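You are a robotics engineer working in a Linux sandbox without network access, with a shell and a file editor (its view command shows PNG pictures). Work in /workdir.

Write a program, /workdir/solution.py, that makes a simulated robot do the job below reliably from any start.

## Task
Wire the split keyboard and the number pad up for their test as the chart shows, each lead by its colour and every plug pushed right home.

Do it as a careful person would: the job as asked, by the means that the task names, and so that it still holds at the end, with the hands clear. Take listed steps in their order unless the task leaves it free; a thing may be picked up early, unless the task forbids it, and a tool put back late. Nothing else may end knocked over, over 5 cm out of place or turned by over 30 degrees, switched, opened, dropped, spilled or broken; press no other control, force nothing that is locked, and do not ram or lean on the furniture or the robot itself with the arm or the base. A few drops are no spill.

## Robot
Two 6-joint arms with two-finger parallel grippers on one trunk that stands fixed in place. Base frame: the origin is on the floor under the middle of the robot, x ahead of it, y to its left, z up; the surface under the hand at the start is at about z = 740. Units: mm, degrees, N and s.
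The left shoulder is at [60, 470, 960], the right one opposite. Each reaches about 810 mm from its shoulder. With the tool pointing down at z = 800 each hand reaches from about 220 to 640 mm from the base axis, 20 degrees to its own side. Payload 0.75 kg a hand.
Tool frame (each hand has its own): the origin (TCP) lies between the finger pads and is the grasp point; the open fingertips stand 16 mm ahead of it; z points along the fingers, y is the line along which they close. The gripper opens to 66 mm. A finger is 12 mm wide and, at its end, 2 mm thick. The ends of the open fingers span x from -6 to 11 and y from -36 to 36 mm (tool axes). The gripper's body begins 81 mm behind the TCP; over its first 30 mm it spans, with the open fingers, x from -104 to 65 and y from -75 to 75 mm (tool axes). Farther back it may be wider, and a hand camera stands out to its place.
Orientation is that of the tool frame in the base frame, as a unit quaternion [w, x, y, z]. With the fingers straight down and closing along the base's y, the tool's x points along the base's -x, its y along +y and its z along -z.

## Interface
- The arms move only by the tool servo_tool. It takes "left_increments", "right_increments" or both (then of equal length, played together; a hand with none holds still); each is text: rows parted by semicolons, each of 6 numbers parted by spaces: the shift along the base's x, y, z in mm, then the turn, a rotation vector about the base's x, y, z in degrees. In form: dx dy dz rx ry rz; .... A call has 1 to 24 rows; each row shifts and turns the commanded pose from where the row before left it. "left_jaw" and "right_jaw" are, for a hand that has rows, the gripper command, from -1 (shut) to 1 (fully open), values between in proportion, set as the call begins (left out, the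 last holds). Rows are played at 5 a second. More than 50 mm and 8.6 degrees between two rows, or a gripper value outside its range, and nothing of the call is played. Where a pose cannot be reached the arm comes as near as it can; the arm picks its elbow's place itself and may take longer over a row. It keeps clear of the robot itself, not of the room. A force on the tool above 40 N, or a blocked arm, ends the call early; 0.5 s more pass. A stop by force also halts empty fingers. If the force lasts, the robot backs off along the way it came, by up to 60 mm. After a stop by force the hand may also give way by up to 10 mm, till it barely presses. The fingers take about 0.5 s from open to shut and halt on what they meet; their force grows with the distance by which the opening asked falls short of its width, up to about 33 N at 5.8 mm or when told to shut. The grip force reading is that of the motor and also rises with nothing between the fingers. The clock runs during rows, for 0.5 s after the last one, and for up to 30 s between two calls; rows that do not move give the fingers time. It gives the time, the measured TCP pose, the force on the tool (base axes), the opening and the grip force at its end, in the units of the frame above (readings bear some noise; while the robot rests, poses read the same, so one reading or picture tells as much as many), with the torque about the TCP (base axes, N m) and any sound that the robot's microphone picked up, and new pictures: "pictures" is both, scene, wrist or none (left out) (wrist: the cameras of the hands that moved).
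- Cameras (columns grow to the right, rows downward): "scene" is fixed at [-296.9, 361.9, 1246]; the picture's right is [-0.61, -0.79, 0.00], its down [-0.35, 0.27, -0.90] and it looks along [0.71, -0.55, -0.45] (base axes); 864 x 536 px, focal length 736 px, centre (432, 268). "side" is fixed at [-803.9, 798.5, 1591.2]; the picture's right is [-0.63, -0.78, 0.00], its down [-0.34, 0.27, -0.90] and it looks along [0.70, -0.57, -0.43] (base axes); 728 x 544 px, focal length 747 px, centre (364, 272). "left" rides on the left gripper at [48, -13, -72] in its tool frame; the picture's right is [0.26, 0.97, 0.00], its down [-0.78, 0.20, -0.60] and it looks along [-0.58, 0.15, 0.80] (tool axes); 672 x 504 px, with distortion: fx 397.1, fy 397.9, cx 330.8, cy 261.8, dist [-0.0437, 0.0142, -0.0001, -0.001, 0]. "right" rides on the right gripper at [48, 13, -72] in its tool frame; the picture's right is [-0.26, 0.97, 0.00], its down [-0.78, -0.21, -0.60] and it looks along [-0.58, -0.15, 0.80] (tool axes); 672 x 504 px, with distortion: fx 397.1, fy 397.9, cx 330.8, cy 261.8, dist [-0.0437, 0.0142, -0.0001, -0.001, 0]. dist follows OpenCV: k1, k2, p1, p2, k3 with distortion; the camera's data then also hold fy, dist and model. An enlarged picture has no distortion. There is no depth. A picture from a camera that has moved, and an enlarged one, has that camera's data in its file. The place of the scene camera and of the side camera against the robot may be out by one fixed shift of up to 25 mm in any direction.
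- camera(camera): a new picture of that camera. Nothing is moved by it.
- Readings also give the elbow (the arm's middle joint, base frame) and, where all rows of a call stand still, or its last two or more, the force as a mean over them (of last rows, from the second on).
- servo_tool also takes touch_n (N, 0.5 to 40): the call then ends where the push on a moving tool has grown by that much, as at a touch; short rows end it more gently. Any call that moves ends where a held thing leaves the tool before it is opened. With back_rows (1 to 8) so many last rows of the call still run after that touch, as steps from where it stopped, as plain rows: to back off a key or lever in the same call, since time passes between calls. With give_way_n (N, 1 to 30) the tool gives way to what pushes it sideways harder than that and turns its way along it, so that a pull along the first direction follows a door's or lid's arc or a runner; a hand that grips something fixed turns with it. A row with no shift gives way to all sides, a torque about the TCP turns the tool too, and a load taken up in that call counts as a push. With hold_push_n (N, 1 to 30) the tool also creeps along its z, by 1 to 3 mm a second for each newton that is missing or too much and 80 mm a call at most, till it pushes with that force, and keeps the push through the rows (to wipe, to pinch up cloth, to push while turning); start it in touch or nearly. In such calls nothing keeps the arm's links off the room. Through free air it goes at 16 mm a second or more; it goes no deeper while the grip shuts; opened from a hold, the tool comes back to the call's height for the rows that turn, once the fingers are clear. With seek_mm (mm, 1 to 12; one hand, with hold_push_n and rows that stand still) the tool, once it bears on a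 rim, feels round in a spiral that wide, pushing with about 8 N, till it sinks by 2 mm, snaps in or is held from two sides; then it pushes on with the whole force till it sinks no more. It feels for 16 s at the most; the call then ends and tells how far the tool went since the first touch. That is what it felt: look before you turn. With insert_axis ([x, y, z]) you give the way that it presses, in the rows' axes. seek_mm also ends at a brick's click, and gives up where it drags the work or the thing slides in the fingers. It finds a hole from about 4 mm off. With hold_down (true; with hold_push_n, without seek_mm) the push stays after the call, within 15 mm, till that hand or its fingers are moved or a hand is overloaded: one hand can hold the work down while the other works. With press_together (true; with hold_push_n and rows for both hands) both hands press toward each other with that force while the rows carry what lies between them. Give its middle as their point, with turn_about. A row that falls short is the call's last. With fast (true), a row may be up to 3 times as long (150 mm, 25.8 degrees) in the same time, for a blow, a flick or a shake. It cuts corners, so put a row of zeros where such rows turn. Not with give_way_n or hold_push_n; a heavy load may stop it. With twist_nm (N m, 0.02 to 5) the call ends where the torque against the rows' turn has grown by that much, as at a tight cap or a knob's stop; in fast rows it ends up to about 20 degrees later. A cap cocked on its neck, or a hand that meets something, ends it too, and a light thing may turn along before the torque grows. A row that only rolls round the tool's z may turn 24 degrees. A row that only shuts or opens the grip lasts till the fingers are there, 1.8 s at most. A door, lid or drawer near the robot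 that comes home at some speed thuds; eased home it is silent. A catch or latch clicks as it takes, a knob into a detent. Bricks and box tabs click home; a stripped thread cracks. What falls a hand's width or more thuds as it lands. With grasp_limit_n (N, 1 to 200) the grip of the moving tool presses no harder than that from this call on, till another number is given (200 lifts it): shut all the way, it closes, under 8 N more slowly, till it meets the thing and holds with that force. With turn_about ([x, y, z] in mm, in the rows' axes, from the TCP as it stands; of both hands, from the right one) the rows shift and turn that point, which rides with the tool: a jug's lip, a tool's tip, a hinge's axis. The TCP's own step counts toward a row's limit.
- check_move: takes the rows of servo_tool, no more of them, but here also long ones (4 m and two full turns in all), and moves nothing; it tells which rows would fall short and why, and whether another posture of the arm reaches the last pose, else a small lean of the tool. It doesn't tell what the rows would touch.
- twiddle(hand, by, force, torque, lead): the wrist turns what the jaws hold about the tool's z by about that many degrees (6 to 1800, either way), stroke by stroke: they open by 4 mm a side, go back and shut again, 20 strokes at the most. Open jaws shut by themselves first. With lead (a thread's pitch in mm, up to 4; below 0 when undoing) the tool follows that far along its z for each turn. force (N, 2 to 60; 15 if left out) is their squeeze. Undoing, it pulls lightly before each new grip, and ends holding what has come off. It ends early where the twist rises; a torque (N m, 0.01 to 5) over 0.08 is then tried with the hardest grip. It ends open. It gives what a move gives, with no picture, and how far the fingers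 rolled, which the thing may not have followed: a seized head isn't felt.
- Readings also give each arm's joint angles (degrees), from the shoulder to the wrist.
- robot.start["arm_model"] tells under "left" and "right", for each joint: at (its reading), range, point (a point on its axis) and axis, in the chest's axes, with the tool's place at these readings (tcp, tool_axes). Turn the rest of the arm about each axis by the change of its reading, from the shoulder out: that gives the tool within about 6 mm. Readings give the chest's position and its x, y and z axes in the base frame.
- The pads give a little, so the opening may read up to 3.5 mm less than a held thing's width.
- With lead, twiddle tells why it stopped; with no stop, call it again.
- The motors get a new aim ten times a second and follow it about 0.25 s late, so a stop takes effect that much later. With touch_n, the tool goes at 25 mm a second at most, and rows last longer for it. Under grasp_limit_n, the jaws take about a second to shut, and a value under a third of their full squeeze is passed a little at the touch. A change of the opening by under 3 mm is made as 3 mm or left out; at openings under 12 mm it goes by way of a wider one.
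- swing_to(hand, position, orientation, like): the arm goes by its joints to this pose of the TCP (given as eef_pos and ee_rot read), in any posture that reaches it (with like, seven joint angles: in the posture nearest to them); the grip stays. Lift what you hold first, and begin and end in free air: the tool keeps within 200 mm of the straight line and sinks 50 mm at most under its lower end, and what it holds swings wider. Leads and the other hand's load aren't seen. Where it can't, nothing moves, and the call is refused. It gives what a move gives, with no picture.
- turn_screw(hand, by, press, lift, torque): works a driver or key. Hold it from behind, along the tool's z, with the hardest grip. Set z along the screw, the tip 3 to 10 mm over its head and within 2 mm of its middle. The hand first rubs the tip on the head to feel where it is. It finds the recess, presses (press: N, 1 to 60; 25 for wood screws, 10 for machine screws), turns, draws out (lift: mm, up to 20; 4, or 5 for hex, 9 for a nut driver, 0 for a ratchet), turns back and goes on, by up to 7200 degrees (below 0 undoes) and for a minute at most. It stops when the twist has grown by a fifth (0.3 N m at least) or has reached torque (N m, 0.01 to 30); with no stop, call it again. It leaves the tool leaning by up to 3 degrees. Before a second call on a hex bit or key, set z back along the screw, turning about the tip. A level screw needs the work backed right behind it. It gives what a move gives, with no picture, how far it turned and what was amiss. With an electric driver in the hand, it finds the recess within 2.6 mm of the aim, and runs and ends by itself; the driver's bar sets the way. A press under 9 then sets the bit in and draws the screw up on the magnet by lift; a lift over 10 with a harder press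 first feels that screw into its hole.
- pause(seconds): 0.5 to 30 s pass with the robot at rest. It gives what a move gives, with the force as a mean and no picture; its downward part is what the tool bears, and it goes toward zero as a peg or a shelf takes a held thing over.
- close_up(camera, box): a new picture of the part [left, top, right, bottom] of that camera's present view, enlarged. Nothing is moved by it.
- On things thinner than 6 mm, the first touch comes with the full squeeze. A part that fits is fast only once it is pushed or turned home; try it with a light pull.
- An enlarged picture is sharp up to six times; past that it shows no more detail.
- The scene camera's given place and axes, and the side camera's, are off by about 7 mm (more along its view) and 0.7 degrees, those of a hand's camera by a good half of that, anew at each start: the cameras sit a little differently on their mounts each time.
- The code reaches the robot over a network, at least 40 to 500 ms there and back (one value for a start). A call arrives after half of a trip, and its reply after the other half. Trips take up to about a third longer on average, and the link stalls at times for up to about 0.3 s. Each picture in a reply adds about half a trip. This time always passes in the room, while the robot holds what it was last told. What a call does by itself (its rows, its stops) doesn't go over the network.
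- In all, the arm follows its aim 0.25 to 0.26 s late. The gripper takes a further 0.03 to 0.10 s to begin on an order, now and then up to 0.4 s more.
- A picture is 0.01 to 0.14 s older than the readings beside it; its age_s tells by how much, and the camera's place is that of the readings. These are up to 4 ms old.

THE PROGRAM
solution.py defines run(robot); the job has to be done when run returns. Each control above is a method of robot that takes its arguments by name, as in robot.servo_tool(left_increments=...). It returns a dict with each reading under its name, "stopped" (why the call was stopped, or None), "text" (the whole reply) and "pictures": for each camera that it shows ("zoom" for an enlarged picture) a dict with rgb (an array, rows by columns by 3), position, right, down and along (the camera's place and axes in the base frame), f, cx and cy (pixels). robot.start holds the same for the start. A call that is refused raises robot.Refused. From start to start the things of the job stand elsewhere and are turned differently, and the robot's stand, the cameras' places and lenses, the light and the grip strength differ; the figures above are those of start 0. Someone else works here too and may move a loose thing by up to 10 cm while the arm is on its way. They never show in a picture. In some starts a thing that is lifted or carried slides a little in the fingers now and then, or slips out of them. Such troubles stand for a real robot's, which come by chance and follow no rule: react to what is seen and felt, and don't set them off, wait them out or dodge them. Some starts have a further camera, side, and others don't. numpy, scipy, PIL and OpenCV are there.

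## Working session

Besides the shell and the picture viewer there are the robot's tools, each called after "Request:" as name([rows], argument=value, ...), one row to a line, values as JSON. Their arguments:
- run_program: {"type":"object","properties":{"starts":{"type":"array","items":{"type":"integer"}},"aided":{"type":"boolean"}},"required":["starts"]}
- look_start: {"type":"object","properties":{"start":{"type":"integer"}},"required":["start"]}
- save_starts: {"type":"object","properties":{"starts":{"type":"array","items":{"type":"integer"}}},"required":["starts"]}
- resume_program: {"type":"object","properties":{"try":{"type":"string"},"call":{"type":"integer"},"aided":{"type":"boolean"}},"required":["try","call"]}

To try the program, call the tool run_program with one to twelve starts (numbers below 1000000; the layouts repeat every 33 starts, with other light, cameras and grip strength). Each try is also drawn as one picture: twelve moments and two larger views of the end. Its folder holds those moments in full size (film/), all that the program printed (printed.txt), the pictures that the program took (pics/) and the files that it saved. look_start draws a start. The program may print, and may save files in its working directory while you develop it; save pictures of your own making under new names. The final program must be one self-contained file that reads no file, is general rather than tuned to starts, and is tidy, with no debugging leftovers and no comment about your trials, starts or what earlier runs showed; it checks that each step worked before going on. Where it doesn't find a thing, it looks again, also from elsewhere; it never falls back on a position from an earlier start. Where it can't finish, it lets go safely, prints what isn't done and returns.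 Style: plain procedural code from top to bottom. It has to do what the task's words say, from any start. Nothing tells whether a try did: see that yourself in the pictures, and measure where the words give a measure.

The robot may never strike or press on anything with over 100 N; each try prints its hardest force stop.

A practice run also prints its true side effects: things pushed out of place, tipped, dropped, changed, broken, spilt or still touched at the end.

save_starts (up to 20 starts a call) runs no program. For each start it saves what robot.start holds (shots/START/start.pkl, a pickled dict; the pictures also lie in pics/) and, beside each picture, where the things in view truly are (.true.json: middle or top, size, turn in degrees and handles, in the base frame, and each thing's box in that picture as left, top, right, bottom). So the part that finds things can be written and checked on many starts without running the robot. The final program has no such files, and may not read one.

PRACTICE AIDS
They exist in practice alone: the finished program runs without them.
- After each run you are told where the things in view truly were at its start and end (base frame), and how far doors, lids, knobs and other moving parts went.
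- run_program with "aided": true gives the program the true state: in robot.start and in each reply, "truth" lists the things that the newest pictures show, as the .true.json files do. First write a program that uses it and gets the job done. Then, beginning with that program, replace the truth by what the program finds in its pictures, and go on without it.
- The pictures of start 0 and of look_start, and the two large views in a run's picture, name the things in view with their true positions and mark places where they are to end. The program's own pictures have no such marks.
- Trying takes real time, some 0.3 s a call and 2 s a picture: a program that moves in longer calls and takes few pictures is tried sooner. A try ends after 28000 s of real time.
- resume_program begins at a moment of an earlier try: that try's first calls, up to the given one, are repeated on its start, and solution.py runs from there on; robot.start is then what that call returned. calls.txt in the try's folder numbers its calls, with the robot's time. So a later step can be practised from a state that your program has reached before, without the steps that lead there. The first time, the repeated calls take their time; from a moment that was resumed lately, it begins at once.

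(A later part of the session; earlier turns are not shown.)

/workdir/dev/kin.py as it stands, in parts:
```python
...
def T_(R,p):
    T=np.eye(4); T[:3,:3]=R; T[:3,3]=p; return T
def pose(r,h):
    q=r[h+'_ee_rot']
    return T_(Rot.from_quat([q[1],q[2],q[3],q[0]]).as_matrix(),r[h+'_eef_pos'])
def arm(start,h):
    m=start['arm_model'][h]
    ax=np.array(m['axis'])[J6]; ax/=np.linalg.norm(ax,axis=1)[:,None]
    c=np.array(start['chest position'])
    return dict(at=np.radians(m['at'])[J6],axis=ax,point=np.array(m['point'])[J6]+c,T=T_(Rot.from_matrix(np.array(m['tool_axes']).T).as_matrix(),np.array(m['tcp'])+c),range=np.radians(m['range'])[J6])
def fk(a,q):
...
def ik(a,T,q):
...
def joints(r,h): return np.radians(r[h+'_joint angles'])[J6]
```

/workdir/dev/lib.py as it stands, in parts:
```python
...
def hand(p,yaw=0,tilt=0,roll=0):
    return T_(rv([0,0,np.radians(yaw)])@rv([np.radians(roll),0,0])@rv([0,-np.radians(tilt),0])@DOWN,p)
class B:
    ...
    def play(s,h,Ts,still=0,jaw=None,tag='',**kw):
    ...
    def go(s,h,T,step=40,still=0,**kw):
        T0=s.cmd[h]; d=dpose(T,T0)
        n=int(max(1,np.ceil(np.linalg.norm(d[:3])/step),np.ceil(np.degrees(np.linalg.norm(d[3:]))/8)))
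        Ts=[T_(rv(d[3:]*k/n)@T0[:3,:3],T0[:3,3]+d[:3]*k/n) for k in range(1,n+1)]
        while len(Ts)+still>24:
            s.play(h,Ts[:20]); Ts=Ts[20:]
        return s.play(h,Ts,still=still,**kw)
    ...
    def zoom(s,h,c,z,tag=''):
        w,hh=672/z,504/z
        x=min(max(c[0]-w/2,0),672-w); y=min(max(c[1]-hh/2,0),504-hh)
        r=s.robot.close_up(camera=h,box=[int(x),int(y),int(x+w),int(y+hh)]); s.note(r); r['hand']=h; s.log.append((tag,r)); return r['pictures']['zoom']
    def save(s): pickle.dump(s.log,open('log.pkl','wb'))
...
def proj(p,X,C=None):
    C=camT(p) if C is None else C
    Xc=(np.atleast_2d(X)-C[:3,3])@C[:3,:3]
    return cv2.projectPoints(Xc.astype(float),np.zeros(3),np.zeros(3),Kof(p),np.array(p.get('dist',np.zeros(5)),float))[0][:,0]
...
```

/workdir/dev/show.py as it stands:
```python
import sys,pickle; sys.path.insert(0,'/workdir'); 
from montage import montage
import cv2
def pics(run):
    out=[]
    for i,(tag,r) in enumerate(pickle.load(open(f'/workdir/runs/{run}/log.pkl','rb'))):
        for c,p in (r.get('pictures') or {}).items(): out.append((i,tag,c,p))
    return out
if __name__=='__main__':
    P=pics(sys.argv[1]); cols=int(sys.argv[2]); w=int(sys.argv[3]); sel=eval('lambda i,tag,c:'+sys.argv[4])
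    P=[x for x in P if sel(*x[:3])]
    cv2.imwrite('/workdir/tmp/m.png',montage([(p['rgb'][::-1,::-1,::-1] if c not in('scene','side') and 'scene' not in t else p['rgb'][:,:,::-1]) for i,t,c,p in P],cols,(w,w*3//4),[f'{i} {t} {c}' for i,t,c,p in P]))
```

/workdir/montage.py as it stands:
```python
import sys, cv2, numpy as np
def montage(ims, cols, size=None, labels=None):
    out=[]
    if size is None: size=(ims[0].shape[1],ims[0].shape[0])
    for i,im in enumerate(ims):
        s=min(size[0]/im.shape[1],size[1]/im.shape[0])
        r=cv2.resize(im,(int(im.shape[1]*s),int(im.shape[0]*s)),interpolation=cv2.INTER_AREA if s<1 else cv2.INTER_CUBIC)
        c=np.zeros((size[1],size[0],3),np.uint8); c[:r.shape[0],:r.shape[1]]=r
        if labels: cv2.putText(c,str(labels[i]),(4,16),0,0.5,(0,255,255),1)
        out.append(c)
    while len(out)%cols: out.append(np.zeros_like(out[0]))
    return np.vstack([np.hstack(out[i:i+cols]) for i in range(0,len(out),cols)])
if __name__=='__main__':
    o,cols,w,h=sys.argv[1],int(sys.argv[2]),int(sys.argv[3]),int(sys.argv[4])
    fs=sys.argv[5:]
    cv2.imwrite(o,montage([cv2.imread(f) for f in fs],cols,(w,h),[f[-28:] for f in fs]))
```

View /workdir/tmp/m.png

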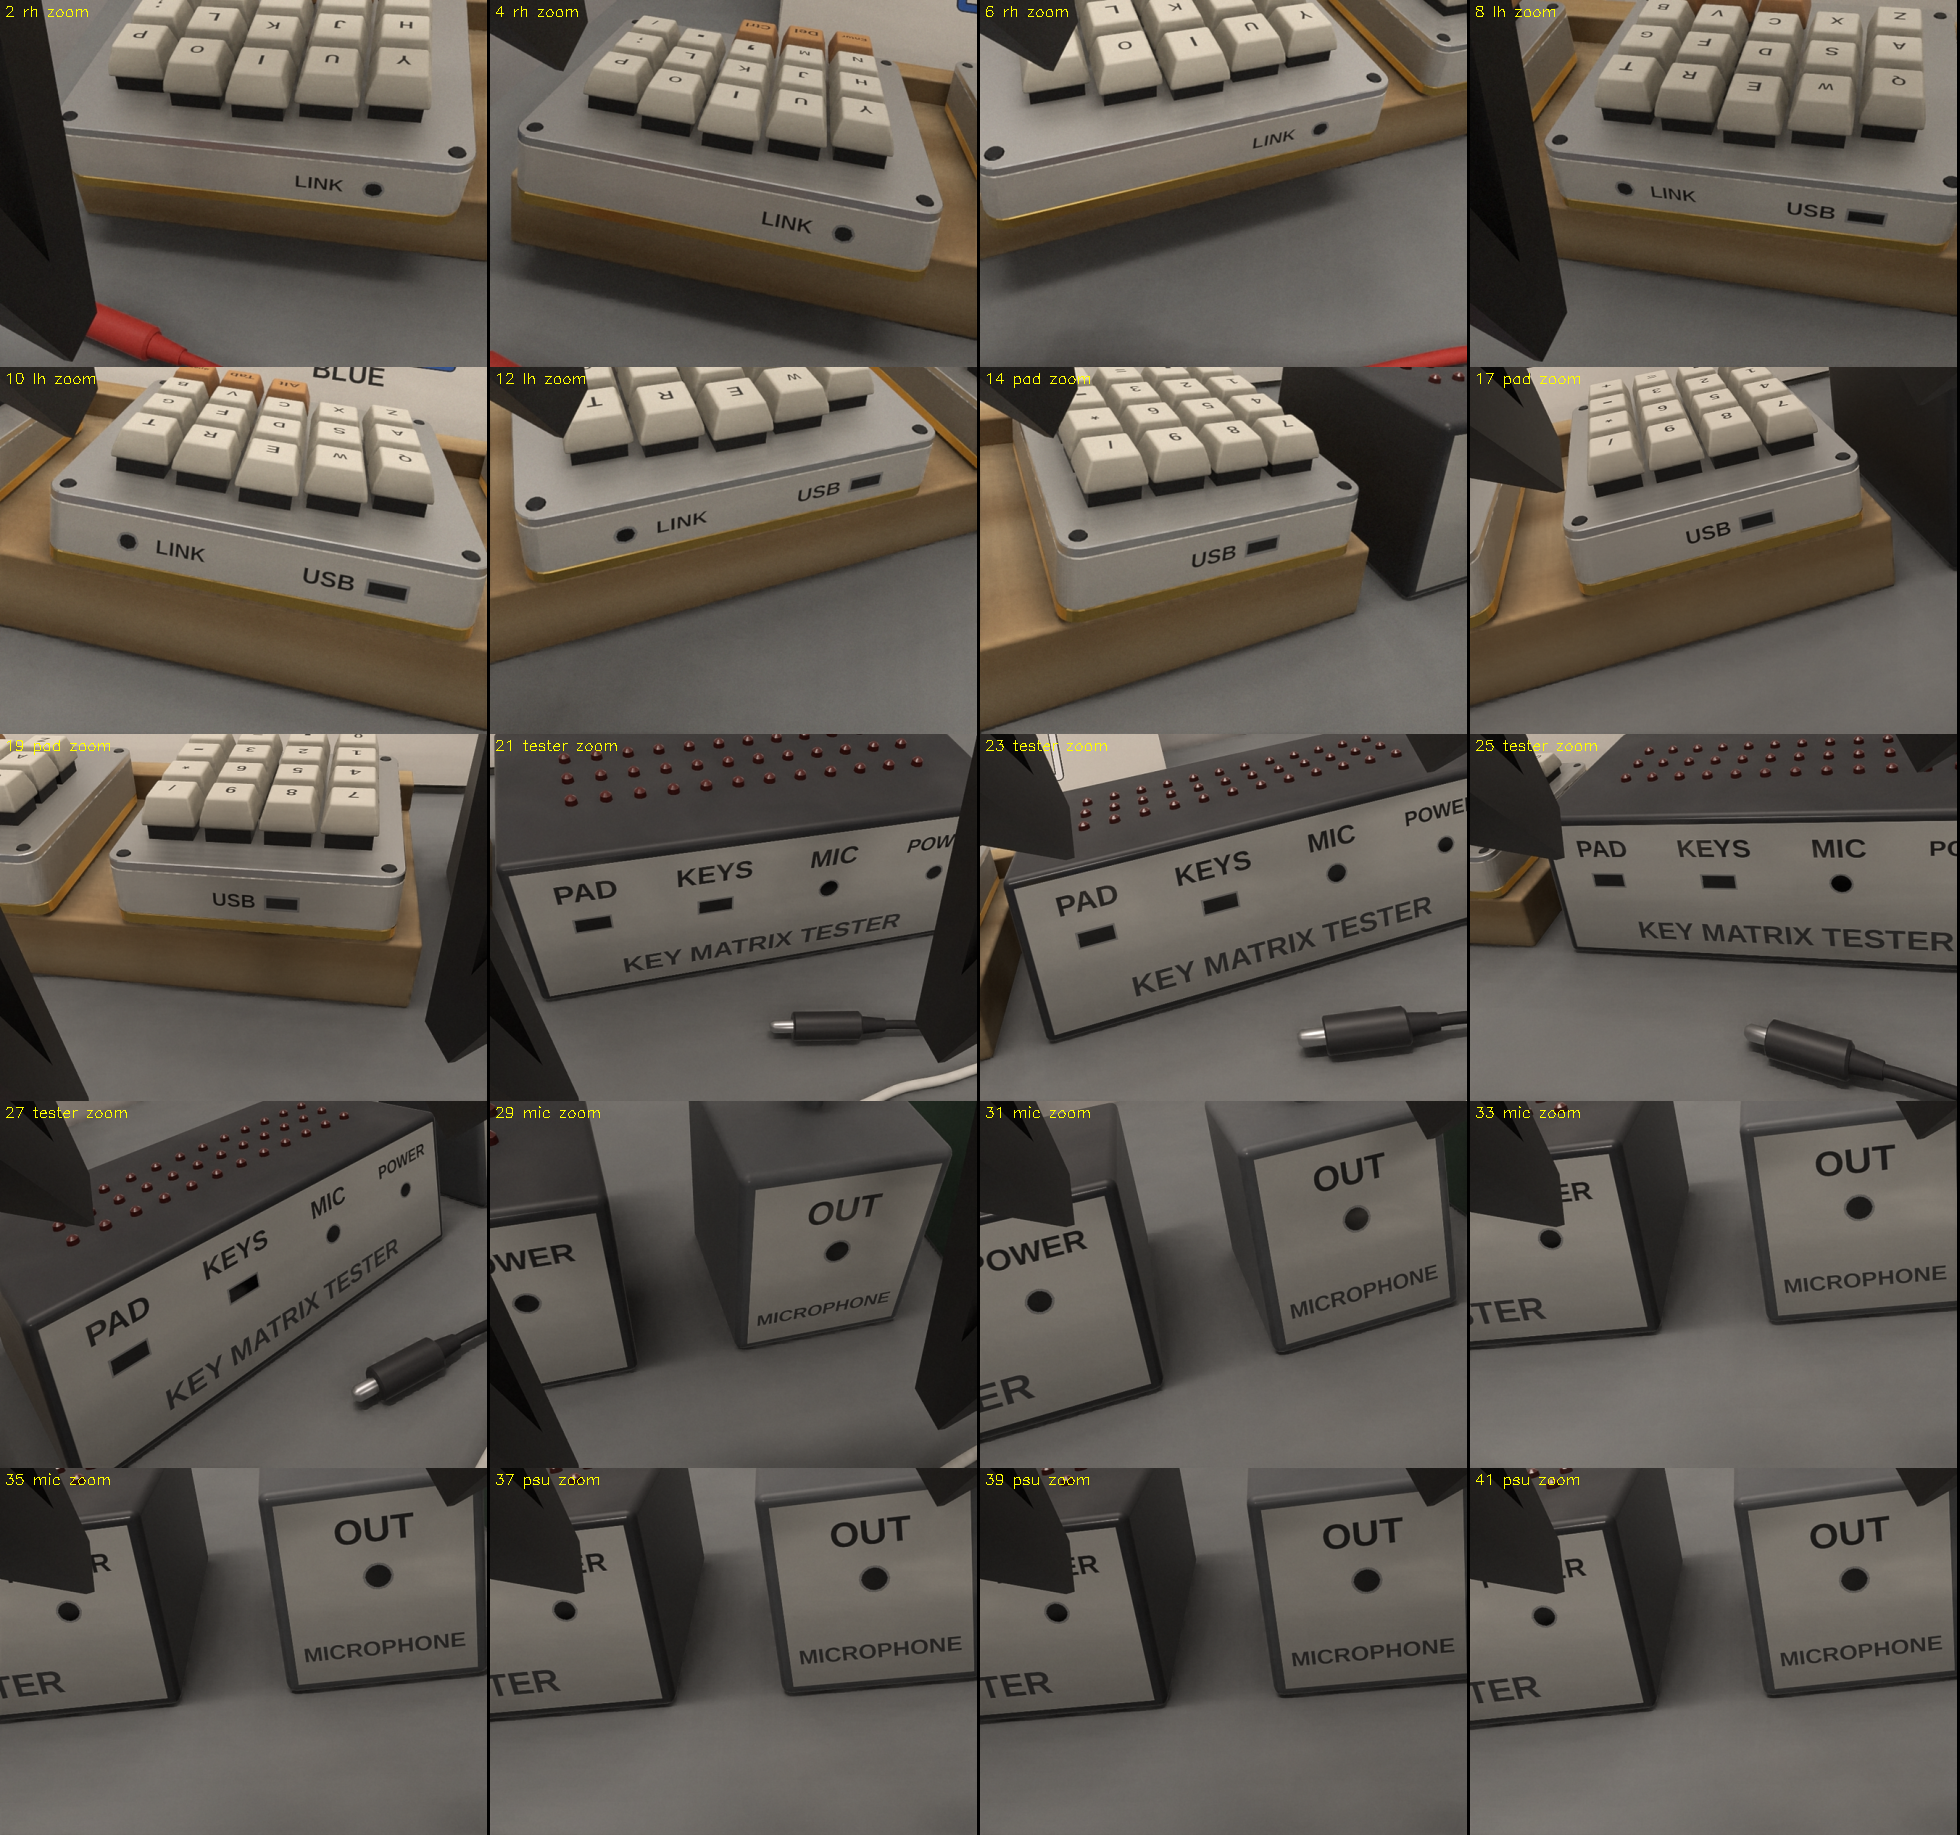

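```bash
cd /workdir; cat >> dev/lib.py <<'EOF'
import builtins,sys
def quiet():
    f=open('out.txt','w',buffering=1); sys.stdout=f
EOF
cat > solution.py <<'EOF'
import sys; sys.path.insert(0,'/workdir/dev')
from lib import *
def run(robot):
    quiet(); b=B(robot)
    try: main(b)
    finally: b.save()
def main(b):
    S=b.robot.start
    kb=[t for t in b.truth.values() if t['name']=='left keyboard half'][0]['centre']
    T0=list(b.truth.values())
    x=kb[0]-52; y=kb[1]
    def plug(name,side):
        return sorted([t for t in T0 if t['name']==name],key=lambda t:side*t['centre'][1])[-1]
    def trial(h,name,side,X,tilt):
        t=plug(name,side); yaw=(t['yaw']+90+180)%360-180; c=np.array(t['centre'],float)
        G=hand([c[0],c[1],753],yaw,tilt); G[:3,3]-=G[:3,2]*10*[1,1,0]
        up=lambda d: T_(G[:3,:3],G[:3,3]+[0,0,d])
        b.go(h,T_(b.cmd[h][:3,:3],[*b.cmd[h][:2,3],900]))
        b.go(h,up(140),jaw=0.3)
        p=b.go(h,up(30),still=2,pictures='wrist',tag='pre')['pictures'][h]
        px=proj(p,c)[0]; b.zoom(h,px,2.5,'pre')
        b.go(h,up(-6),step=8,still=2,pictures='wrist',tag='down')
        b.zoom(h,(331,250),2.5,'down')
        b.play(h,[],still=4,jaw=-1,tag='shut')
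        b.go(h,up(50),step=15,still=2,pictures='wrist',tag='held'); b.zoom(h,(331,265),3,'held')
        b.go(h,hand([X[0]-70,X[1],X[2]+30],0,tilt),step=25)
        b.go(h,hand([X[0]-55,X[1],X[2]+12],0,tilt),step=15,still=2,pictures='wrist',tag='front'); b.zoom(h,(331,280),2.5,'front')
        b.go(h,hand([X[0]-70,X[1],X[2]+30],0,tilt),step=25)
        b.go(h,up(50),step=25); b.go(h,up(0),step=10); b.play(h,[],still=3,jaw=0.3); b.go(h,up(100))
    tilt={0:20,1:10,2:30}[int(abs(S['right_eef_pos'][2])*10)%3]
    tilt=20 if kb[1]<50 else 10 if abs(plug('red small jack plug',1)['centre'][0]-441)<3 else 28
    trial('left','red small jack plug',1,[x,y+36,775],tilt)
    trial('left','yellow narrow usb plug',1,[x,y-35,775],tilt)
    b.go('left',hand([300,250,950]))
    trial('right','yellow wide usb plug',-1,[x,y-225,775],tilt)
    trial('right','white large jack plug',1,[x,y-315,775],tilt)
    trial('right','black power plug',1,[x,y-360,775],tilt)
    b.go('right',hand([380,-350,900]))
    # joint steps
    h='right'; a=b.arm[h]; b.go(h,hand([400,-250,830],0,20),still=3)
    q,_=ik(a,b.cmd[h],joints(b.r,h)); rng=np.random.default_rng(1)
    for k in range(30):
        q=q+np.radians(rng.normal(0,0.6,6))
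        b.play(h,[fk(a,q)[0]],still=[0,2,5][k%3],tag='id')
    for yy in (-440,-520):
        for dz,dx,t in ((50,-90,0),(70,-110,15),(20,-80,15)):
            b.go(h,hand([x+dx,y+yy,775+dz],0,t),still=2,pictures='wrist',tag='psu'); b.zoom(h,(331,300),2,'psu')
EOF
```

```text
(no output)
```

Request:
run_program(starts=[0,19,26], aided=true)

```text
start 0: the program ran to its end; ended at 184 s after 130 calls; force stops 1, the hardest at 40 N; side effects: none; picture: runs/005_start0/film.png
truly, at the start (base frame, mm): red test lead middle [428.0, 57.0, 743.0]; red small jack plug middle [404.0, 209.0, 745.0], turned 9.0 degrees; red small jack plug middle [453.0, -95.0, 745.0], turned -171.0 degrees; blue test lead middle [278.0, -84.0, 742.0]; blue narrow usb plug middle [271.0, 155.0, 744.0], turned 7.0 degrees; yellow test lead middle [315.0, 58.0, 743.0]; yellow narrow usb plug middle [278.0, 219.0, 744.0], turned 15.0 degrees; yellow wide usb plug middle [351.0, -105.0, 745.0], turned -167.0 degrees; white test lead middle [411.0, -300.0, 743.0]; white large jack plug middle [416.0, -133.0, 747.0], turned -2.0 degrees; white large jack plug middle [407.0, -467.0, 747.0], turned 178.0 degrees; black test lead middle [295.0, -406.0, 743.0]; black power plug middle [298.0, -230.0, 746.0], turned -1.0 degrees; black power plug middle [294.0, -583.0, 746.0], turned 179.0 degrees; left keyboard half middle [522.0, 25.0, 786.0], turned 90.0 degrees; number pad middle [517.0, -106.0, 786.0], turned 88.0 degrees
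truly, at the end (base frame, mm): red test lead middle [428.0, 55.0, 743.0]; red small jack plug middle [398.0, 206.0, 746.0], turned 3.0 degrees; red small jack plug middle [454.0, -97.0, 746.0], turned -174.0 degrees; blue test lead middle [278.0, -84.0, 742.0]; yellow test lead middle [309.0, 83.0, 748.0]; yellow narrow usb plug middle [263.0, 212.0, 749.0], turned -10.0 degrees; yellow wide usb plug middle [347.0, -71.0, 745.0], turned -167.0 degrees; white test lead middle [411.0, -300.0, 743.0]; white large jack plug middle [415.0, -133.0, 747.0], turned 1.0 degrees; white large jack plug middle [407.0, -467.0, 748.0], turned 178.0 degrees; black test lead middle [298.0, -407.0, 743.0]; black power plug middle [301.0, -231.0, 746.0], turned -5.0 degrees; black power plug middle [294.0, -584.0, 746.0], turned 177.0 degrees; right keyboard half middle [501.0, 168.0, 785.0], turned 88.0 degrees; left keyboard half middle [522.0, 25.0, 786.0], turned 90.0 degrees; number pad middle [517.0, -106.0, 786.0], turned 88.0 degrees

start 19: the program ran to its end; ended at 170 s after 130 calls; force stops 2, the hardest at 51 N; side effects: none; picture: runs/005_start19/film.png
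truly, at the start (base frame, mm): red test lead middle [439.0, 130.0, 743.0]; red small jack plug middle [441.0, 284.0, 745.0], turned -1.0 degrees; red small jack plug middle [438.0, -24.0, 745.0], turned 180.0 degrees; blue test lead middle [292.0, 52.0, 742.0]; blue narrow usb plug middle [280.0, 292.0, 744.0], turned 3.0 degrees; blue wide usb plug middle [303.0, -189.0, 745.0], turned -177.0 degrees; yellow test lead middle [375.0, 132.0, 743.0]; yellow narrow usb plug middle [387.0, 297.0, 744.0], turned -4.0 degrees; yellow wide usb plug middle [362.0, -34.0, 745.0], turned 176.0 degrees; white test lead middle [438.0, -275.0, 743.0]; white large jack plug middle [441.0, -108.0, 747.0], turned -1.0 degrees; white large jack plug middle [438.0, -442.0, 747.0], turned 180.0 degrees; black test lead middle [303.0, -387.0, 743.0]; black power plug middle [349.0, -217.0, 746.0], turned -15.0 degrees; black power plug middle [257.0, -558.0, 746.0], turned 165.0 degrees; left keyboard half middle [522.0, 75.0, 786.0], turned 90.0 degrees
truly, at the end (base frame, mm): red test lead middle [439.0, 130.0, 743.0]; red small jack plug middle [441.0, 284.0, 745.0], turned -1.0 degrees; red small jack plug middle [438.0, -24.0, 745.0], turned 180.0 degrees; blue test lead middle [289.0, 45.0, 745.0]; blue narrow usb plug middle [280.0, 267.0, 747.0], turned 3.0 degrees; blue wide usb plug middle [303.0, -125.0, 749.0], turned -136.0 degrees; yellow test lead middle [279.0, 44.0, 744.0]; yellow narrow usb plug middle [360.0, 141.0, 745.0], turned -71.0 degrees; yellow wide usb plug middle [355.0, -54.0, 746.0], turned -126.0 degrees; white test lead middle [438.0, -275.0, 743.0]; white large jack plug middle [441.0, -108.0, 747.0], turned -1.0 degrees; white large jack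 plug middle [438.0, -442.0, 747.0], turned 180.0 degrees; black test lead middle [303.0, -387.0, 743.0]; black power plug middle [349.0, -217.0, 746.0], turned -15.0 degrees; black power plug middle [257.0, -558.0, 746.0], turned 165.0 degrees; right keyboard half middle [506.0, 211.0, 786.0], turned 91.0 degrees

start 26: the program ran to its end; ended at 190 s after 130 calls; force stops 0; side effects: none; picture: runs/005_start26/film.png
truly, at the start (base frame, mm): red test lead middle [383.0, 111.0, 743.0]; red small jack plug middle [422.0, 260.0, 745.0], turned -15.0 degrees; red small jack plug middle [345.0, -38.0, 745.0], turned 166.0 degrees; blue test lead middle [324.0, -86.0, 742.0]; blue narrow usb plug middle [381.0, 147.0, 744.0], turned -22.0 degrees; blue wide usb plug middle [288.0, -325.0, 745.0], turned 172.0 degrees; yellow test lead middle [330.0, 64.0, 743.0]; yellow narrow usb plug middle [355.0, 227.0, 744.0], turned -12.0 degrees; yellow wide usb plug middle [304.0, -100.0, 745.0], turned 171.0 degrees; white test lead middle [393.0, -307.0, 743.0]; white large jack plug middle [376.0, -140.0, 747.0], turned 6.0 degrees; white large jack plug middle [413.0, -472.0, 747.0], turned -174.0 degrees; black test lead middle [387.0, -415.0, 744.0]; black power plug middle [426.0, -242.0, 746.0], turned -13.0 degrees; black power plug middle [347.0, -587.0, 746.0], turned 167.0 degrees; left keyboard half middle [522.0, 75.0, 786.0], turned 90.0 degrees
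truly, at the end (base frame, mm): red test lead middle [388.0, 155.0, 745.0]; red small jack plug middle [424.0, 263.0, 747.0], turned -43.0 degrees; red small jack plug middle [355.0, 13.0, 746.0], turned 166.0 degrees; blue test lead middle [321.0, -85.0, 742.0]; blue narrow usb plug middle [381.0, 147.0, 744.0], turned -21.0 degrees; blue wide usb plug middle [288.0, -322.0, 745.0], turned 174.0 degrees; yellow test lead middle [245.0, 67.0, 750.0]; yellow narrow usb plug middle [342.0, 151.0, 749.0], turned -66.0 degrees; yellow wide usb plug middle [279.0, -7.0, 745.0], turned -104.0 degrees; white test lead middle [393.0, -307.0, 743.0]; white large jack plug middle [376.0, -140.0, 747.0], turned 6.0 degrees; white large jack plug middle [413.0, -472.0, 747.0], turned -174.0 degrees; black test lead middle [387.0, -415.0, 744.0]; black power plug middle [426.0, -242.0, 746.0], turned -13.0 degrees; black power plug middle [347.0, -587.0, 746.0], turned 167.0 degrees; right keyboard half middle [510.0, 222.0, 786.0], turned 90.0 degrees
```

```bash
cd /workdir; grep -v '^id' runs/005_start0/out.txt | cut -c1-230 | head -62 | grep -E "down|shut|held|front|force|reach"; grep -hE "force|reach|block" runs/005_start19/out.txt runs/005_start26/out.txt | cut -c1-330 | head -8; python3 dev/show.py 005_start0 4 490 "c=='zoom' and tag!='psu'"
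```

```text
down left [404.54 205.62 747.  ] err [ 0.06 -0.72 19.7   1.49 -1.09 -0.32] F [-6.34, 4.18, 17.9] w 41.9  t 8.5 real 3.3
shut left [404.54 205.62 747.  ] err [-0.54 -0.02 11.3   1.47 -0.77 -0.26] F [-0.53, -0.45, 9.76] w 9.6  t 10.5 real 2.7
held left [404.54 205.62 803.  ] err [-5.24  2.48 -3.7   2.29  0.34 -0.08] F [3.71, -3.73, -4.69] w 9.6  t 12.4 real 4.6
front left [415.  61. 787.] err [-4.7   4.3   3.9  -0.3  -0.04 -0.29] F [-6.5, 7.98, 2.01] w 9.6  t 17.4 real 2.6
down left [278.89 215.7  747.  ] err [ 1.01  0.7  11.1   1.42 -0.53 -0.69] F [0.18, 0.35, 4.69] w 42.6  t 32.8 real 2.8
shut left [278.89 215.7  747.  ] err [ 2.91  1.3  11.    1.47 -0.84 -0.74] F [1.64, 0.13, 6.59] w 13.9  t 34.7 real 2.0
held left [278.89 215.7  803.  ] err [-1.89  4.7   1.7   2.62 -0.02 -0.29] F [2.16, -2.04, -4.59] w 13.9  t 36.5 real 4.7
front left [415. -10. 787.] err [-4.4   4.8   0.6   0.33 -0.15 -0.52] F [-7.44, 11.53, 2.09] w 13.8  t 41.7 real 4.8
down right [ 350.23 -101.67  747.  ] err [-0.13 -0.73 12.5  -1.53 -0.43  0.08] F [-4.96, -6.12, 17.43] w 42.1  t 62.3 real 2.0
shut right [ 350.23 -101.67  747.  ] err [ 9.17  1.37 11.7  -0.29 -1.87  0.03] F [2.33, 1.22, 11.63] w 0.0  t 64.2 real 1.0
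held right [ 350.23 -101.67  803.  ] err [ -1.53  -7.13 -12.7   -2.7    0.46  -0.27] F [3.16, 4.34, -4.68] w 0.0  t 66.1 real 1.7
front right [ 415. -200.  787.] err [-5.4  -3.    0.   -0.45 -0.04 -0.08] F [-5.24, -4.02, 2.6] w 0.0  t 70.5 real 1.2
down right [ 415.88 -136.42  747.  ] err [-2.68 -1.28 10.6   1.05  1.06  0.54] F [-6.32, -6.15, 18.45] w 43.8  t 88.4 real 1.7
shut right [ 415.88 -136.42  747.  ] err [-0.18 -1.88 10.8   1.3   0.64  0.55] F [-6.8, -7.26, 20.04] w 30.6 stopped in row 1 (right hand): the force on the tool passed its limit at 40 N (the readings are from after the stop); the
held right [ 415.88 -136.42  803.  ] err [-5.68 -4.68  0.4   0.4   2.06  0.55] F [0.26, -0.11, -5.06] w 30.6  t 91.4 real 1.6 stops so far: 1, the hardest at 40 N
front right [ 415. -290.  787.] err [-4.3  -0.5  15.2  -0.48 -0.87  0.73] F [-4.64, -2.55, 2.81] w 30.6  t 96.0 real 1.5 stops so far: 1, the hardest at 40 N
down right [ 297.94 -233.42  747.  ] err [ 0.26  1.92 18.    1.85  0.56  0.53] F [0.6, 0.57, 3.65] w 42.6  t 110.8 real 2.0 stops so far: 1, the hardest at 40 N
shut right [ 297.94 -233.42  747.  ] err [ 0.06  1.72 17.5   1.78  0.55  0.11] F [1.19, 0.98, 4.16] w 9.9  t 112.7 real 2.7 stops so far: 1, the hardest at 40 N
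held right [ 297.94 -233.42  803.  ] err [-4.64 -2.58  9.8   0.88  1.41  0.43] F [-0.23, -0.31, -5.72] w 9.9  t 114.5 real 4.3 stops so far: 1, the hardest at 40 N
front right [ 415. -335.  787.] err [-5.    0.8  14.9  -0.48 -0.87  0.73] F [-4.57, -2.61, 2.93] w 9.9  t 119.3 real 2.6 stops so far: 1, the hardest at 40 N
down left [440.97 282.26 747.  ] err [-1.97 -0.96 48.5   1.11 -1.48  0.14] F [-3.9, 0.4, 4.0] w 42.7 stopped in row 5 (left hand): the force on the tool passed its limit at 51 N (the readings are from after the stop); the commanded pose is now the measured one t 7.6 real 2.8 stops so far: 1, the hardest at 51 N stopped in row 5 
 right [ 440.97 -109.74  893.  ] err [-67.27  65.34  -1.9    0.06   3.32 150.19] F [6.9, 7.6, 1.7] w 42.8  t 78.7 real 0.8 right hand out of reach, approached as far as the arm can: row 4 (row 4: joint 6 at its end (1 is at the shoulder); short by 1.0 mm and 3.0 degrees) stops so far: 1, the hardest at 51 N
 right [ 400. -240.  805.] err [ -30.3   187.8   -13.3    -3.92   -2.4  -121.08] F [3.7, 4.9, -5.0] w 0.0  t 87.5 real 0.6 right hand out of reach, approached as far as the arm can: row 1 (row 1: joint 6 at its end (1 is at the shoulder); short by 10.0 mm and 7.0 degrees) stops so far: 1, the hardest at 51 N
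 right [ 440.97 -109.74  803.  ] err [-52.37 101.84  -0.3    0.2    2.89 178.53] F [-8.0, -13.1, 0.9] w 0.0  t 91.7 real 0.7 right hand out of reach, approached as far as the arm can: row 5 (row 5: joint 2 at its end (1 is at the shoulder); short by 14.0 mm and 7.0 degrees) stops so far: 1, the hardest at 51 N
 right [ 440.97 -109.74  853.  ] err [-56.67 101.94 -42.7    1.5    4.03 179.57] F [-1.7, -1.5, -3.0] w 42.8  t 96.4 real 0.9 right hand out of reach, approached as far as the arm can: row 3 (row 3: joint 2 at its end (1 is at the shoulder); short by 29.0 mm and 0.0 degrees) stops so far: 1, the hardest at 51 N
 right [ 440.97 -109.74  900.  ] err [-57.17 101.24 -64.2    1.49   3.79 179.49] F [-0.8, -1.7, -1.9] w 42.8  t 97.4 real 0.5 right hand out of reach, approached as far as the arm can: row 2 (row 2: joint 2 at its end (1 is at the shoulder); short by 25.0 mm and 0.0 degrees) stops so far: 1, the hardest at 51 N
down right [ 348.55 -218.68  747.  ] err [-50.05 101.08   9.9   -0.77   1.38 178.73] F [-0.2, 0.4, 3.0] w 42.7 stopped in row 2 (right hand): the force on the tool passed its limit at 47 N (the readings are from after the stop); the commanded pose is now the measured one t 102.1 real 1.4 stops so far: 2, the hardest at 51 N stop
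 right [ 400. -285.  805.] err [ -89.4   154.3     2.9    -0.92   -1.01 -119.78] F [5.0, 6.4, -4.2] w 2.6  t 107.3 real 2.4 right hand out of reach, approached as far as the arm can: row 3 (row 3: joint 6 at its end (1 is at the shoulder); short by 6.0 mm and 8.0 degrees) stops so far: 2, the hardest at 51 N
```

View /workdir/tmp/m.png

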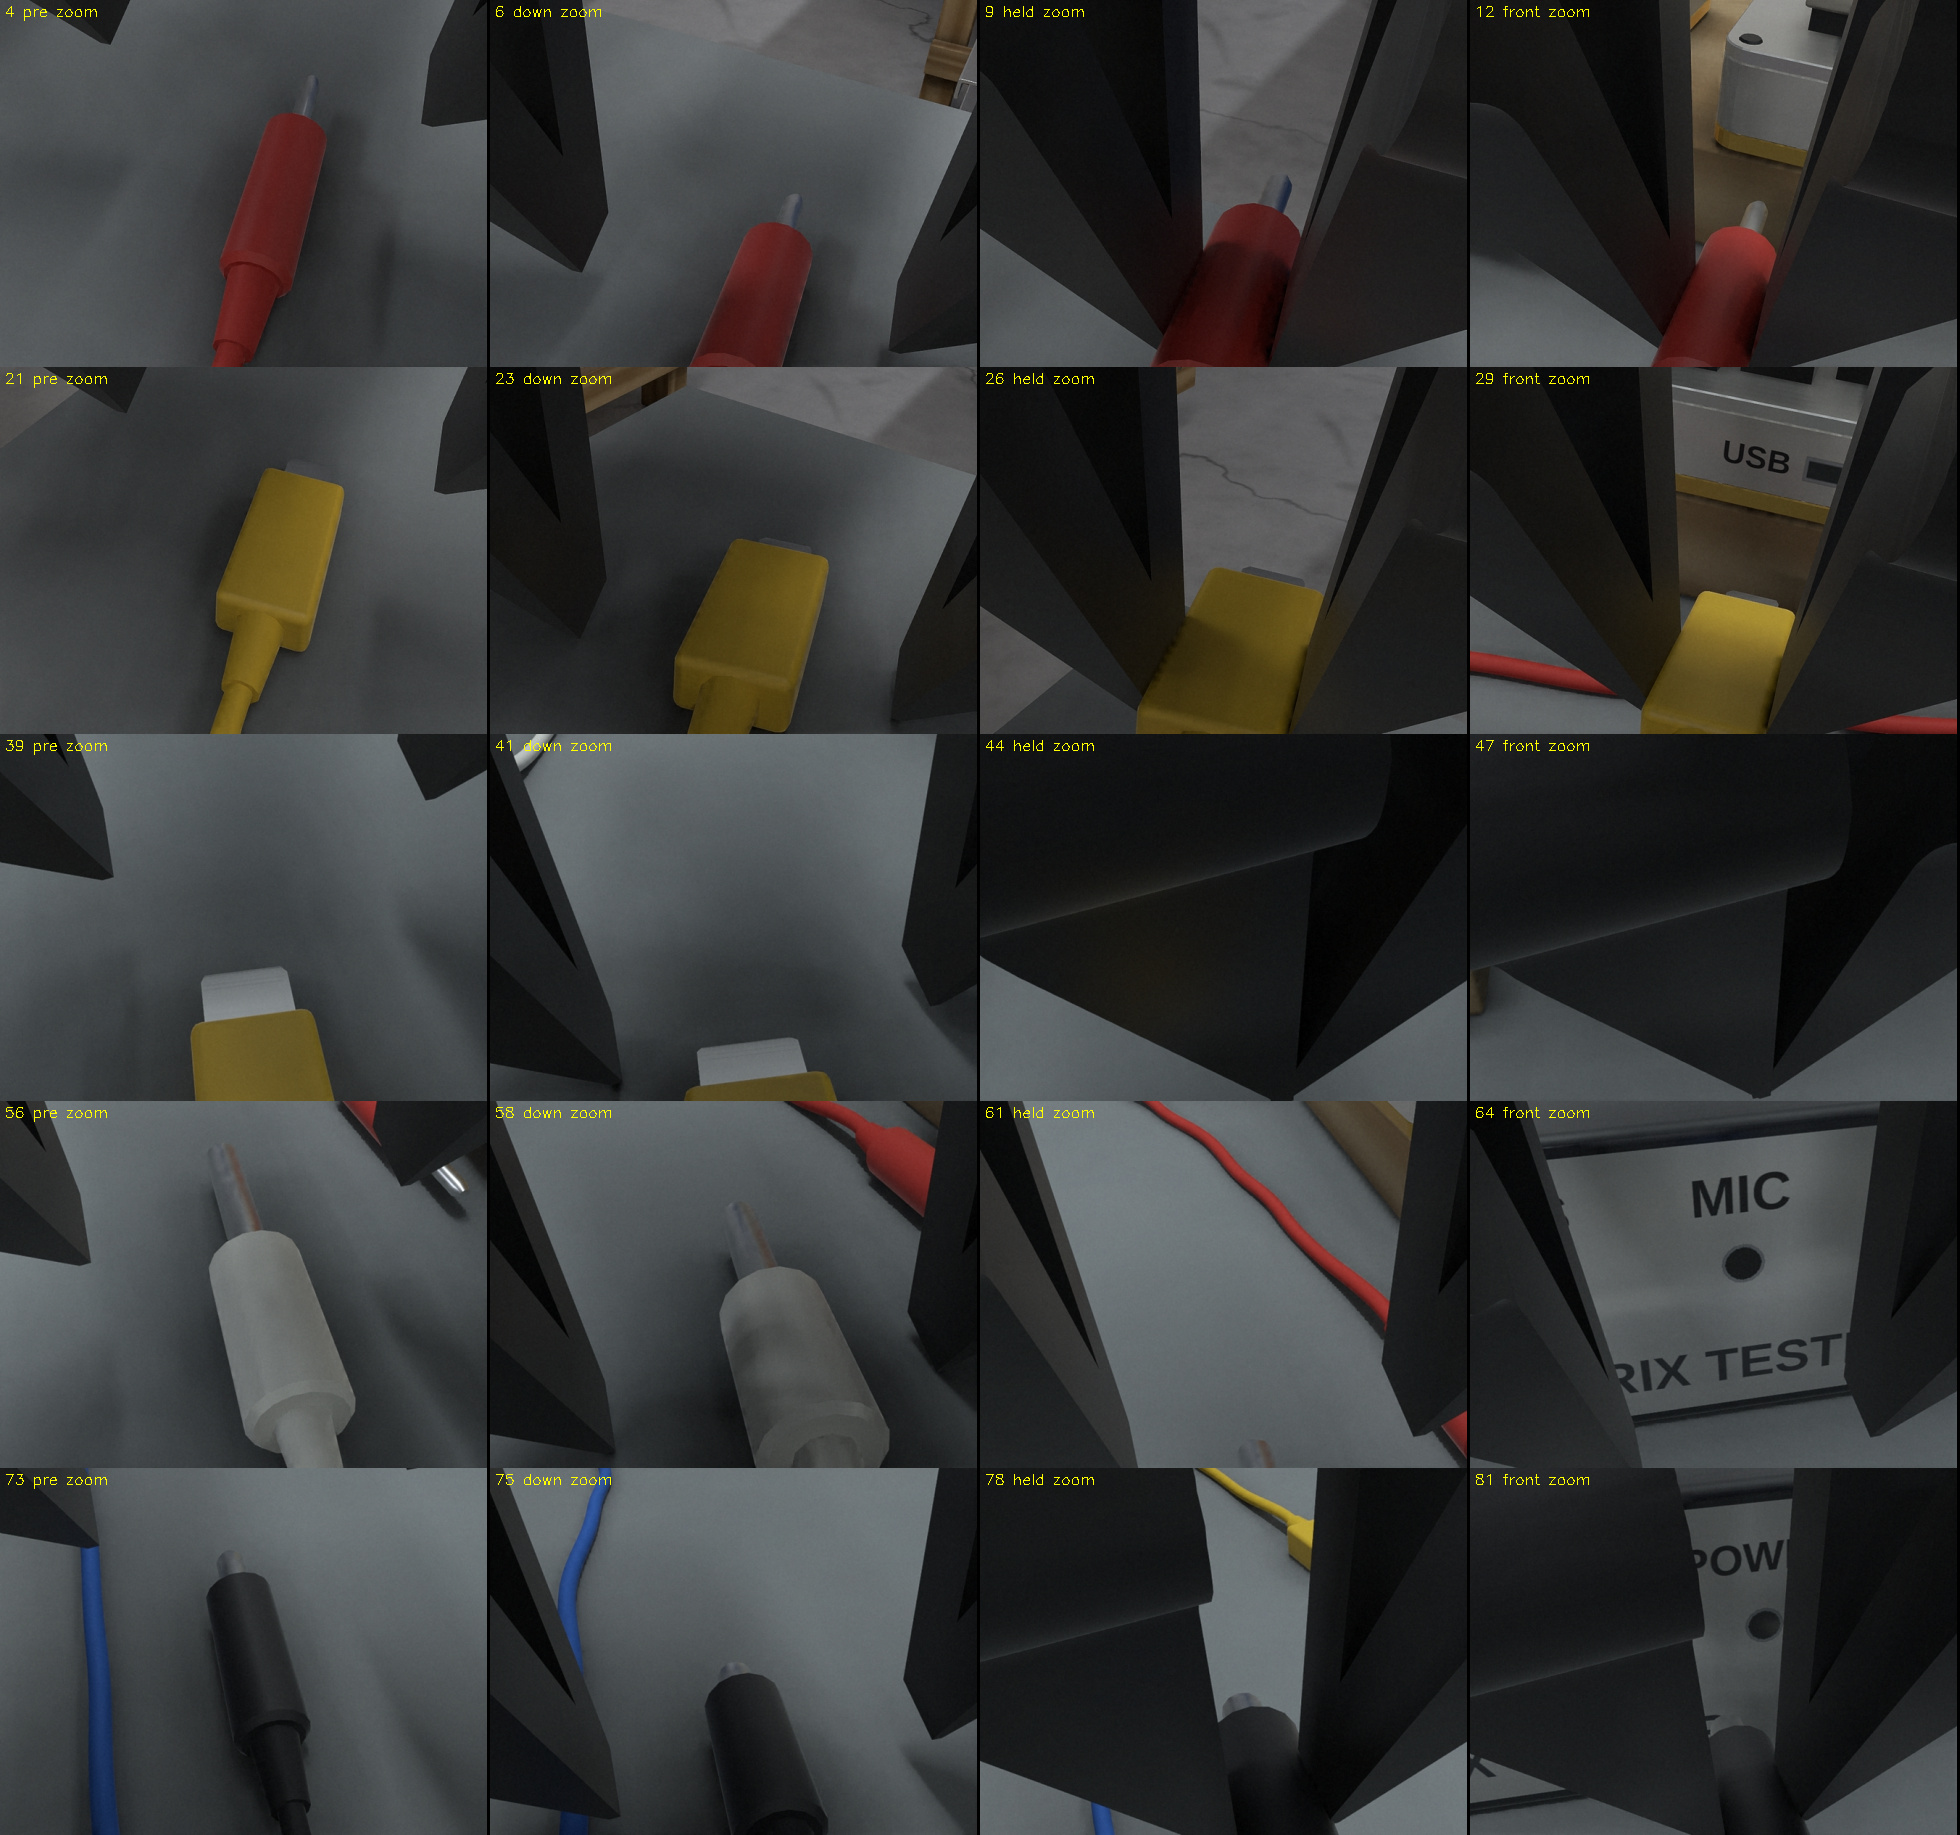

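View /workdir/runs/005_start26/film.png

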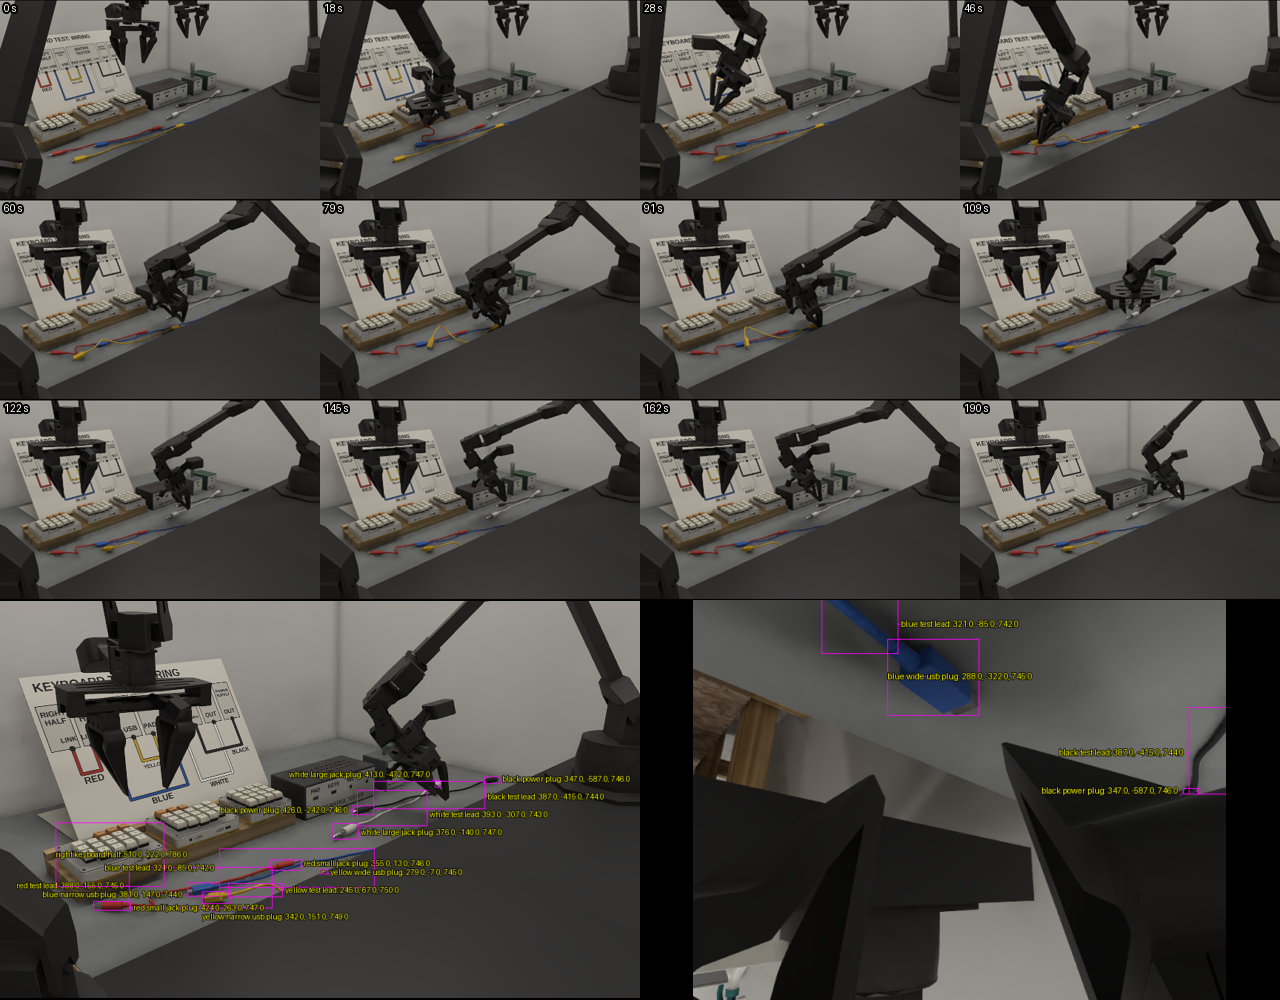

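```bash
cd /workdir; python3 - <<'EOF'
import sys,pickle,re; sys.path.insert(0,'dev')
from lib import *
for run in ('005_start0',):
    L=pickle.load(open(f'runs/{run}/log.pkl','rb')); S=L[0][1]; h='right'; a=arm(S,h)
    prev=None
    for tag,r in L:
        if 'cmd' not in r or r['hand']!=h: continue
        q=joints(r,h); qm,_=ik(a,pose(r,h),q); qc,_=ik(a,r['cmd'],q)
        if tag=='id': print('dcmd',np.degrees(qc-prev[0]),'dq',np.degrees(qm-prev[1]),'lag',np.degrees(qc-qm))
        prev=qc,qm
EOF
```

```text
dcmd [ 0.21  0.49  0.2  -0.78  0.54  0.27] dq [ 0.12  0.46  0.26 -0.73  0.28  0.28] lag [-0.38  2.66 -0.19  0.88 -1.28 -0.34]
dcmd [-0.32  0.35  0.22  0.18  0.02  0.33] dq [ 0.01  0.37  0.27 -0.18  0.13  0.67] lag [-0.71  2.64 -0.25  1.23 -1.39 -0.69]
dcmd [-0.44 -0.1  -0.29  0.36  0.02 -0.18] dq [-0.12  0.1  -0.04  0.61  0.46 -0.21] lag [-1.03  2.45 -0.5   0.98 -1.82 -0.65]
dcmd [-0.47 -0.15  0.   -0.17  0.78  0.6 ] dq [-0.44  0.01 -0.01 -0.22  0.44  0.48] lag [-1.05  2.29 -0.48  1.04 -1.48 -0.52]
dcmd [-1.63 -1.13 -0.1  -0.25  0.13  0.13] dq [-1.79 -0.19 -0.06  0.15  0.4  -0.15] lag [-0.88  1.34 -0.53  0.63 -1.76 -0.24]
dcmd [ 1.27 -0.67 -0.23  1.23  0.39  0.4 ] dq [ 0.76 -0.73 -0.02  0.84 -0.04  0.25] lag [-0.37  1.41 -0.74  1.02 -1.33 -0.09]
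dcmd [-0.31 -0.99  0.1   0.07 -0.74 -0.41] dq [ 0.01 -0.73 -0.08 -0.33 -0.26  0.56] lag [-0.69  1.15 -0.56  1.42 -1.8  -1.06]
dcmd [-0.04 -0.57 -0.06  0.06  0.02 -0.3 ] dq [-0.02 -0.59 -0.29  0.86  0.29 -1.19] lag [-0.71  1.17 -0.32  0.62 -2.08 -0.17]
dcmd [ 0.36  0.53  0.19 -0.49  0.44 -0.3 ] dq [ 0.14 -0.02  0.05 -0.83  0.03  0.2 ] lag [-0.49  1.73 -0.18  0.96 -1.66 -0.67]
dcmd [ 0.53 -0.64  0.55 -0.01 -0.75 -0.19] dq [ 0.6  -0.12  0.23  0.04 -0.64 -0.13] lag [-0.56  1.2   0.14  0.91 -1.78 -0.73]
dcmd [ 0.03  0.16 -0.59 -0.66  0.12 -0.28] dq [ 0.02 -0.04  0.02 -0.39  0.16 -0.29] lag [-0.55  1.4  -0.47  0.63 -1.81 -0.72]
dcmd [ 0.14  0.46 -0.99  0.15  0.73 -0.18] dq [ 0.07  0.01 -0.92  0.05  0.62 -0.41] lag [-0.48  1.84 -0.54  0.73 -1.7  -0.48]
dcmd [-0.49  0.45  0.15  0.54 -0.21 -0.89] dq [ 0.   -0.01 -0.02 -0.03 -0.14 -0.07] lag [-0.97  2.31 -0.36  1.3  -1.76 -1.3 ]
dcmd [-0.07 -0.27  0.47  0.12 -0.98 -0.72] dq [-0.06 -0.02 -0.02  0.62 -0.92 -1.32] lag [-0.97  2.06  0.12  0.8  -1.82 -0.69]
dcmd [ 0.53  0.41 -0.38 -0.    0.27  0.28] dq [ 0.12  0.11  0.03 -0.31  0.07  0.13] lag [-0.56  2.35 -0.29  1.11 -1.61 -0.55]
dcmd [ 0.53  0.15 -0.06 -0.16  0.63 -1.35] dq [ 0.37  0.08 -0.01  0.16  0.39 -1.21] lag [-0.41  2.43 -0.34  0.79 -1.37 -0.69]
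dcmd [-0.08  0.02 -0.86  0.2  -0.39  0.52] dq [ 0.02  0.16 -0.61  0.43 -0.15 -0.1 ] lag [-0.52  2.28 -0.58  0.56 -1.61 -0.07]
dcmd [-0.08  0.4   0.73  0.23 -0.53 -0.91] dq [ 0.    0.23  0.32 -0.2  -0.87 -0.33] lag [-0.6   2.45 -0.17  0.99 -1.27 -0.64]
dcmd [ 1.05 -0.07 -0.41  0.09 -0.11  0.51] dq [ 0.98  0.1  -0.07  0.25  0.4   0.26] lag [-0.53  2.29 -0.52  0.83 -1.79 -0.39]
dcmd [ 0.02  0.01 -0.43  0.28 -0.62  0.4 ] dq [ 0.01  0.   -0.25  0.1  -0.83  0.15] lag [-0.52  2.29 -0.7   1.01 -1.58 -0.15]
dcmd [ 0.91 -0.91 -1.48  0.37  1.53 -0.6 ] dq [ 0.85  0.01 -1.76  0.53  1.59 -0.26] lag [-0.45  1.36 -0.42  0.85 -1.64 -0.48]
dcmd [-0.75  0.35 -0.5  -0.3  -0.21  0.32] dq [-0.35  0.03 -0.17 -0.09 -0.54  0.14] lag [-0.85  1.69 -0.75  0.64 -1.31 -0.3 ]
dcmd [-0.24  0.17 -0.11 -0.51 -0.19 -0.57] dq [-0.17 -0.01 -0.39 -0.4   0.08 -0.39] lag [-0.92  1.87 -0.47  0.53 -1.57 -0.48]
dcmd [ 0.   -0.67 -0.66  0.87 -0.03 -0.03] dq [-0.   -0.07 -0.49 -0.2  -0.37  0.61] lag [-0.92  1.27 -0.64  1.61 -1.23 -1.12]
dcmd [ 0.31 -0.25 -0.14  0.26  0.17 -0.7 ] dq [ 0.05  0.07 -0.42  0.12  0.41 -0.27] lag [-0.66  0.95 -0.36  1.74 -1.48 -1.55]
dcmd [ 0.5  -0.35 -0.63 -0.54 -0.23  0.98] dq [ 0.24 -0.32 -0.48  0.28 -0.19 -0.16] lag [-0.4   0.92 -0.51  0.92 -1.52 -0.41]
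dcmd [-0.71  0.1  -1.28 -0.    0.54 -0.14] dq [-0.05 -0.01 -1.34 -0.64  0.34  0.43] lag [-1.05  1.03 -0.45  1.55 -1.32 -0.98]
dcmd [-0.38  0.14  0.42  0.4   1.18  0.13] dq [-0.48 -0.01 -0.1   0.78  1.42 -0.38] lag [-0.95  1.18  0.06  1.17 -1.56 -0.47]
dcmd [-0.36 -0.08 -0.04  0.07 -0.02  0.1 ] dq [-0.36 -0.03  0.03 -0.14 -0.28  0.15] lag [-0.95  1.13 -0.01  1.37 -1.3  -0.51]
dcmd [-1.    0.5  -0.34 -0.7   0.38  0.79] dq [-0.95  0.01 -0.02 -0.67  0.62  1.07] lag [-1.    1.61 -0.33  1.33 -1.53 -0.79]
```

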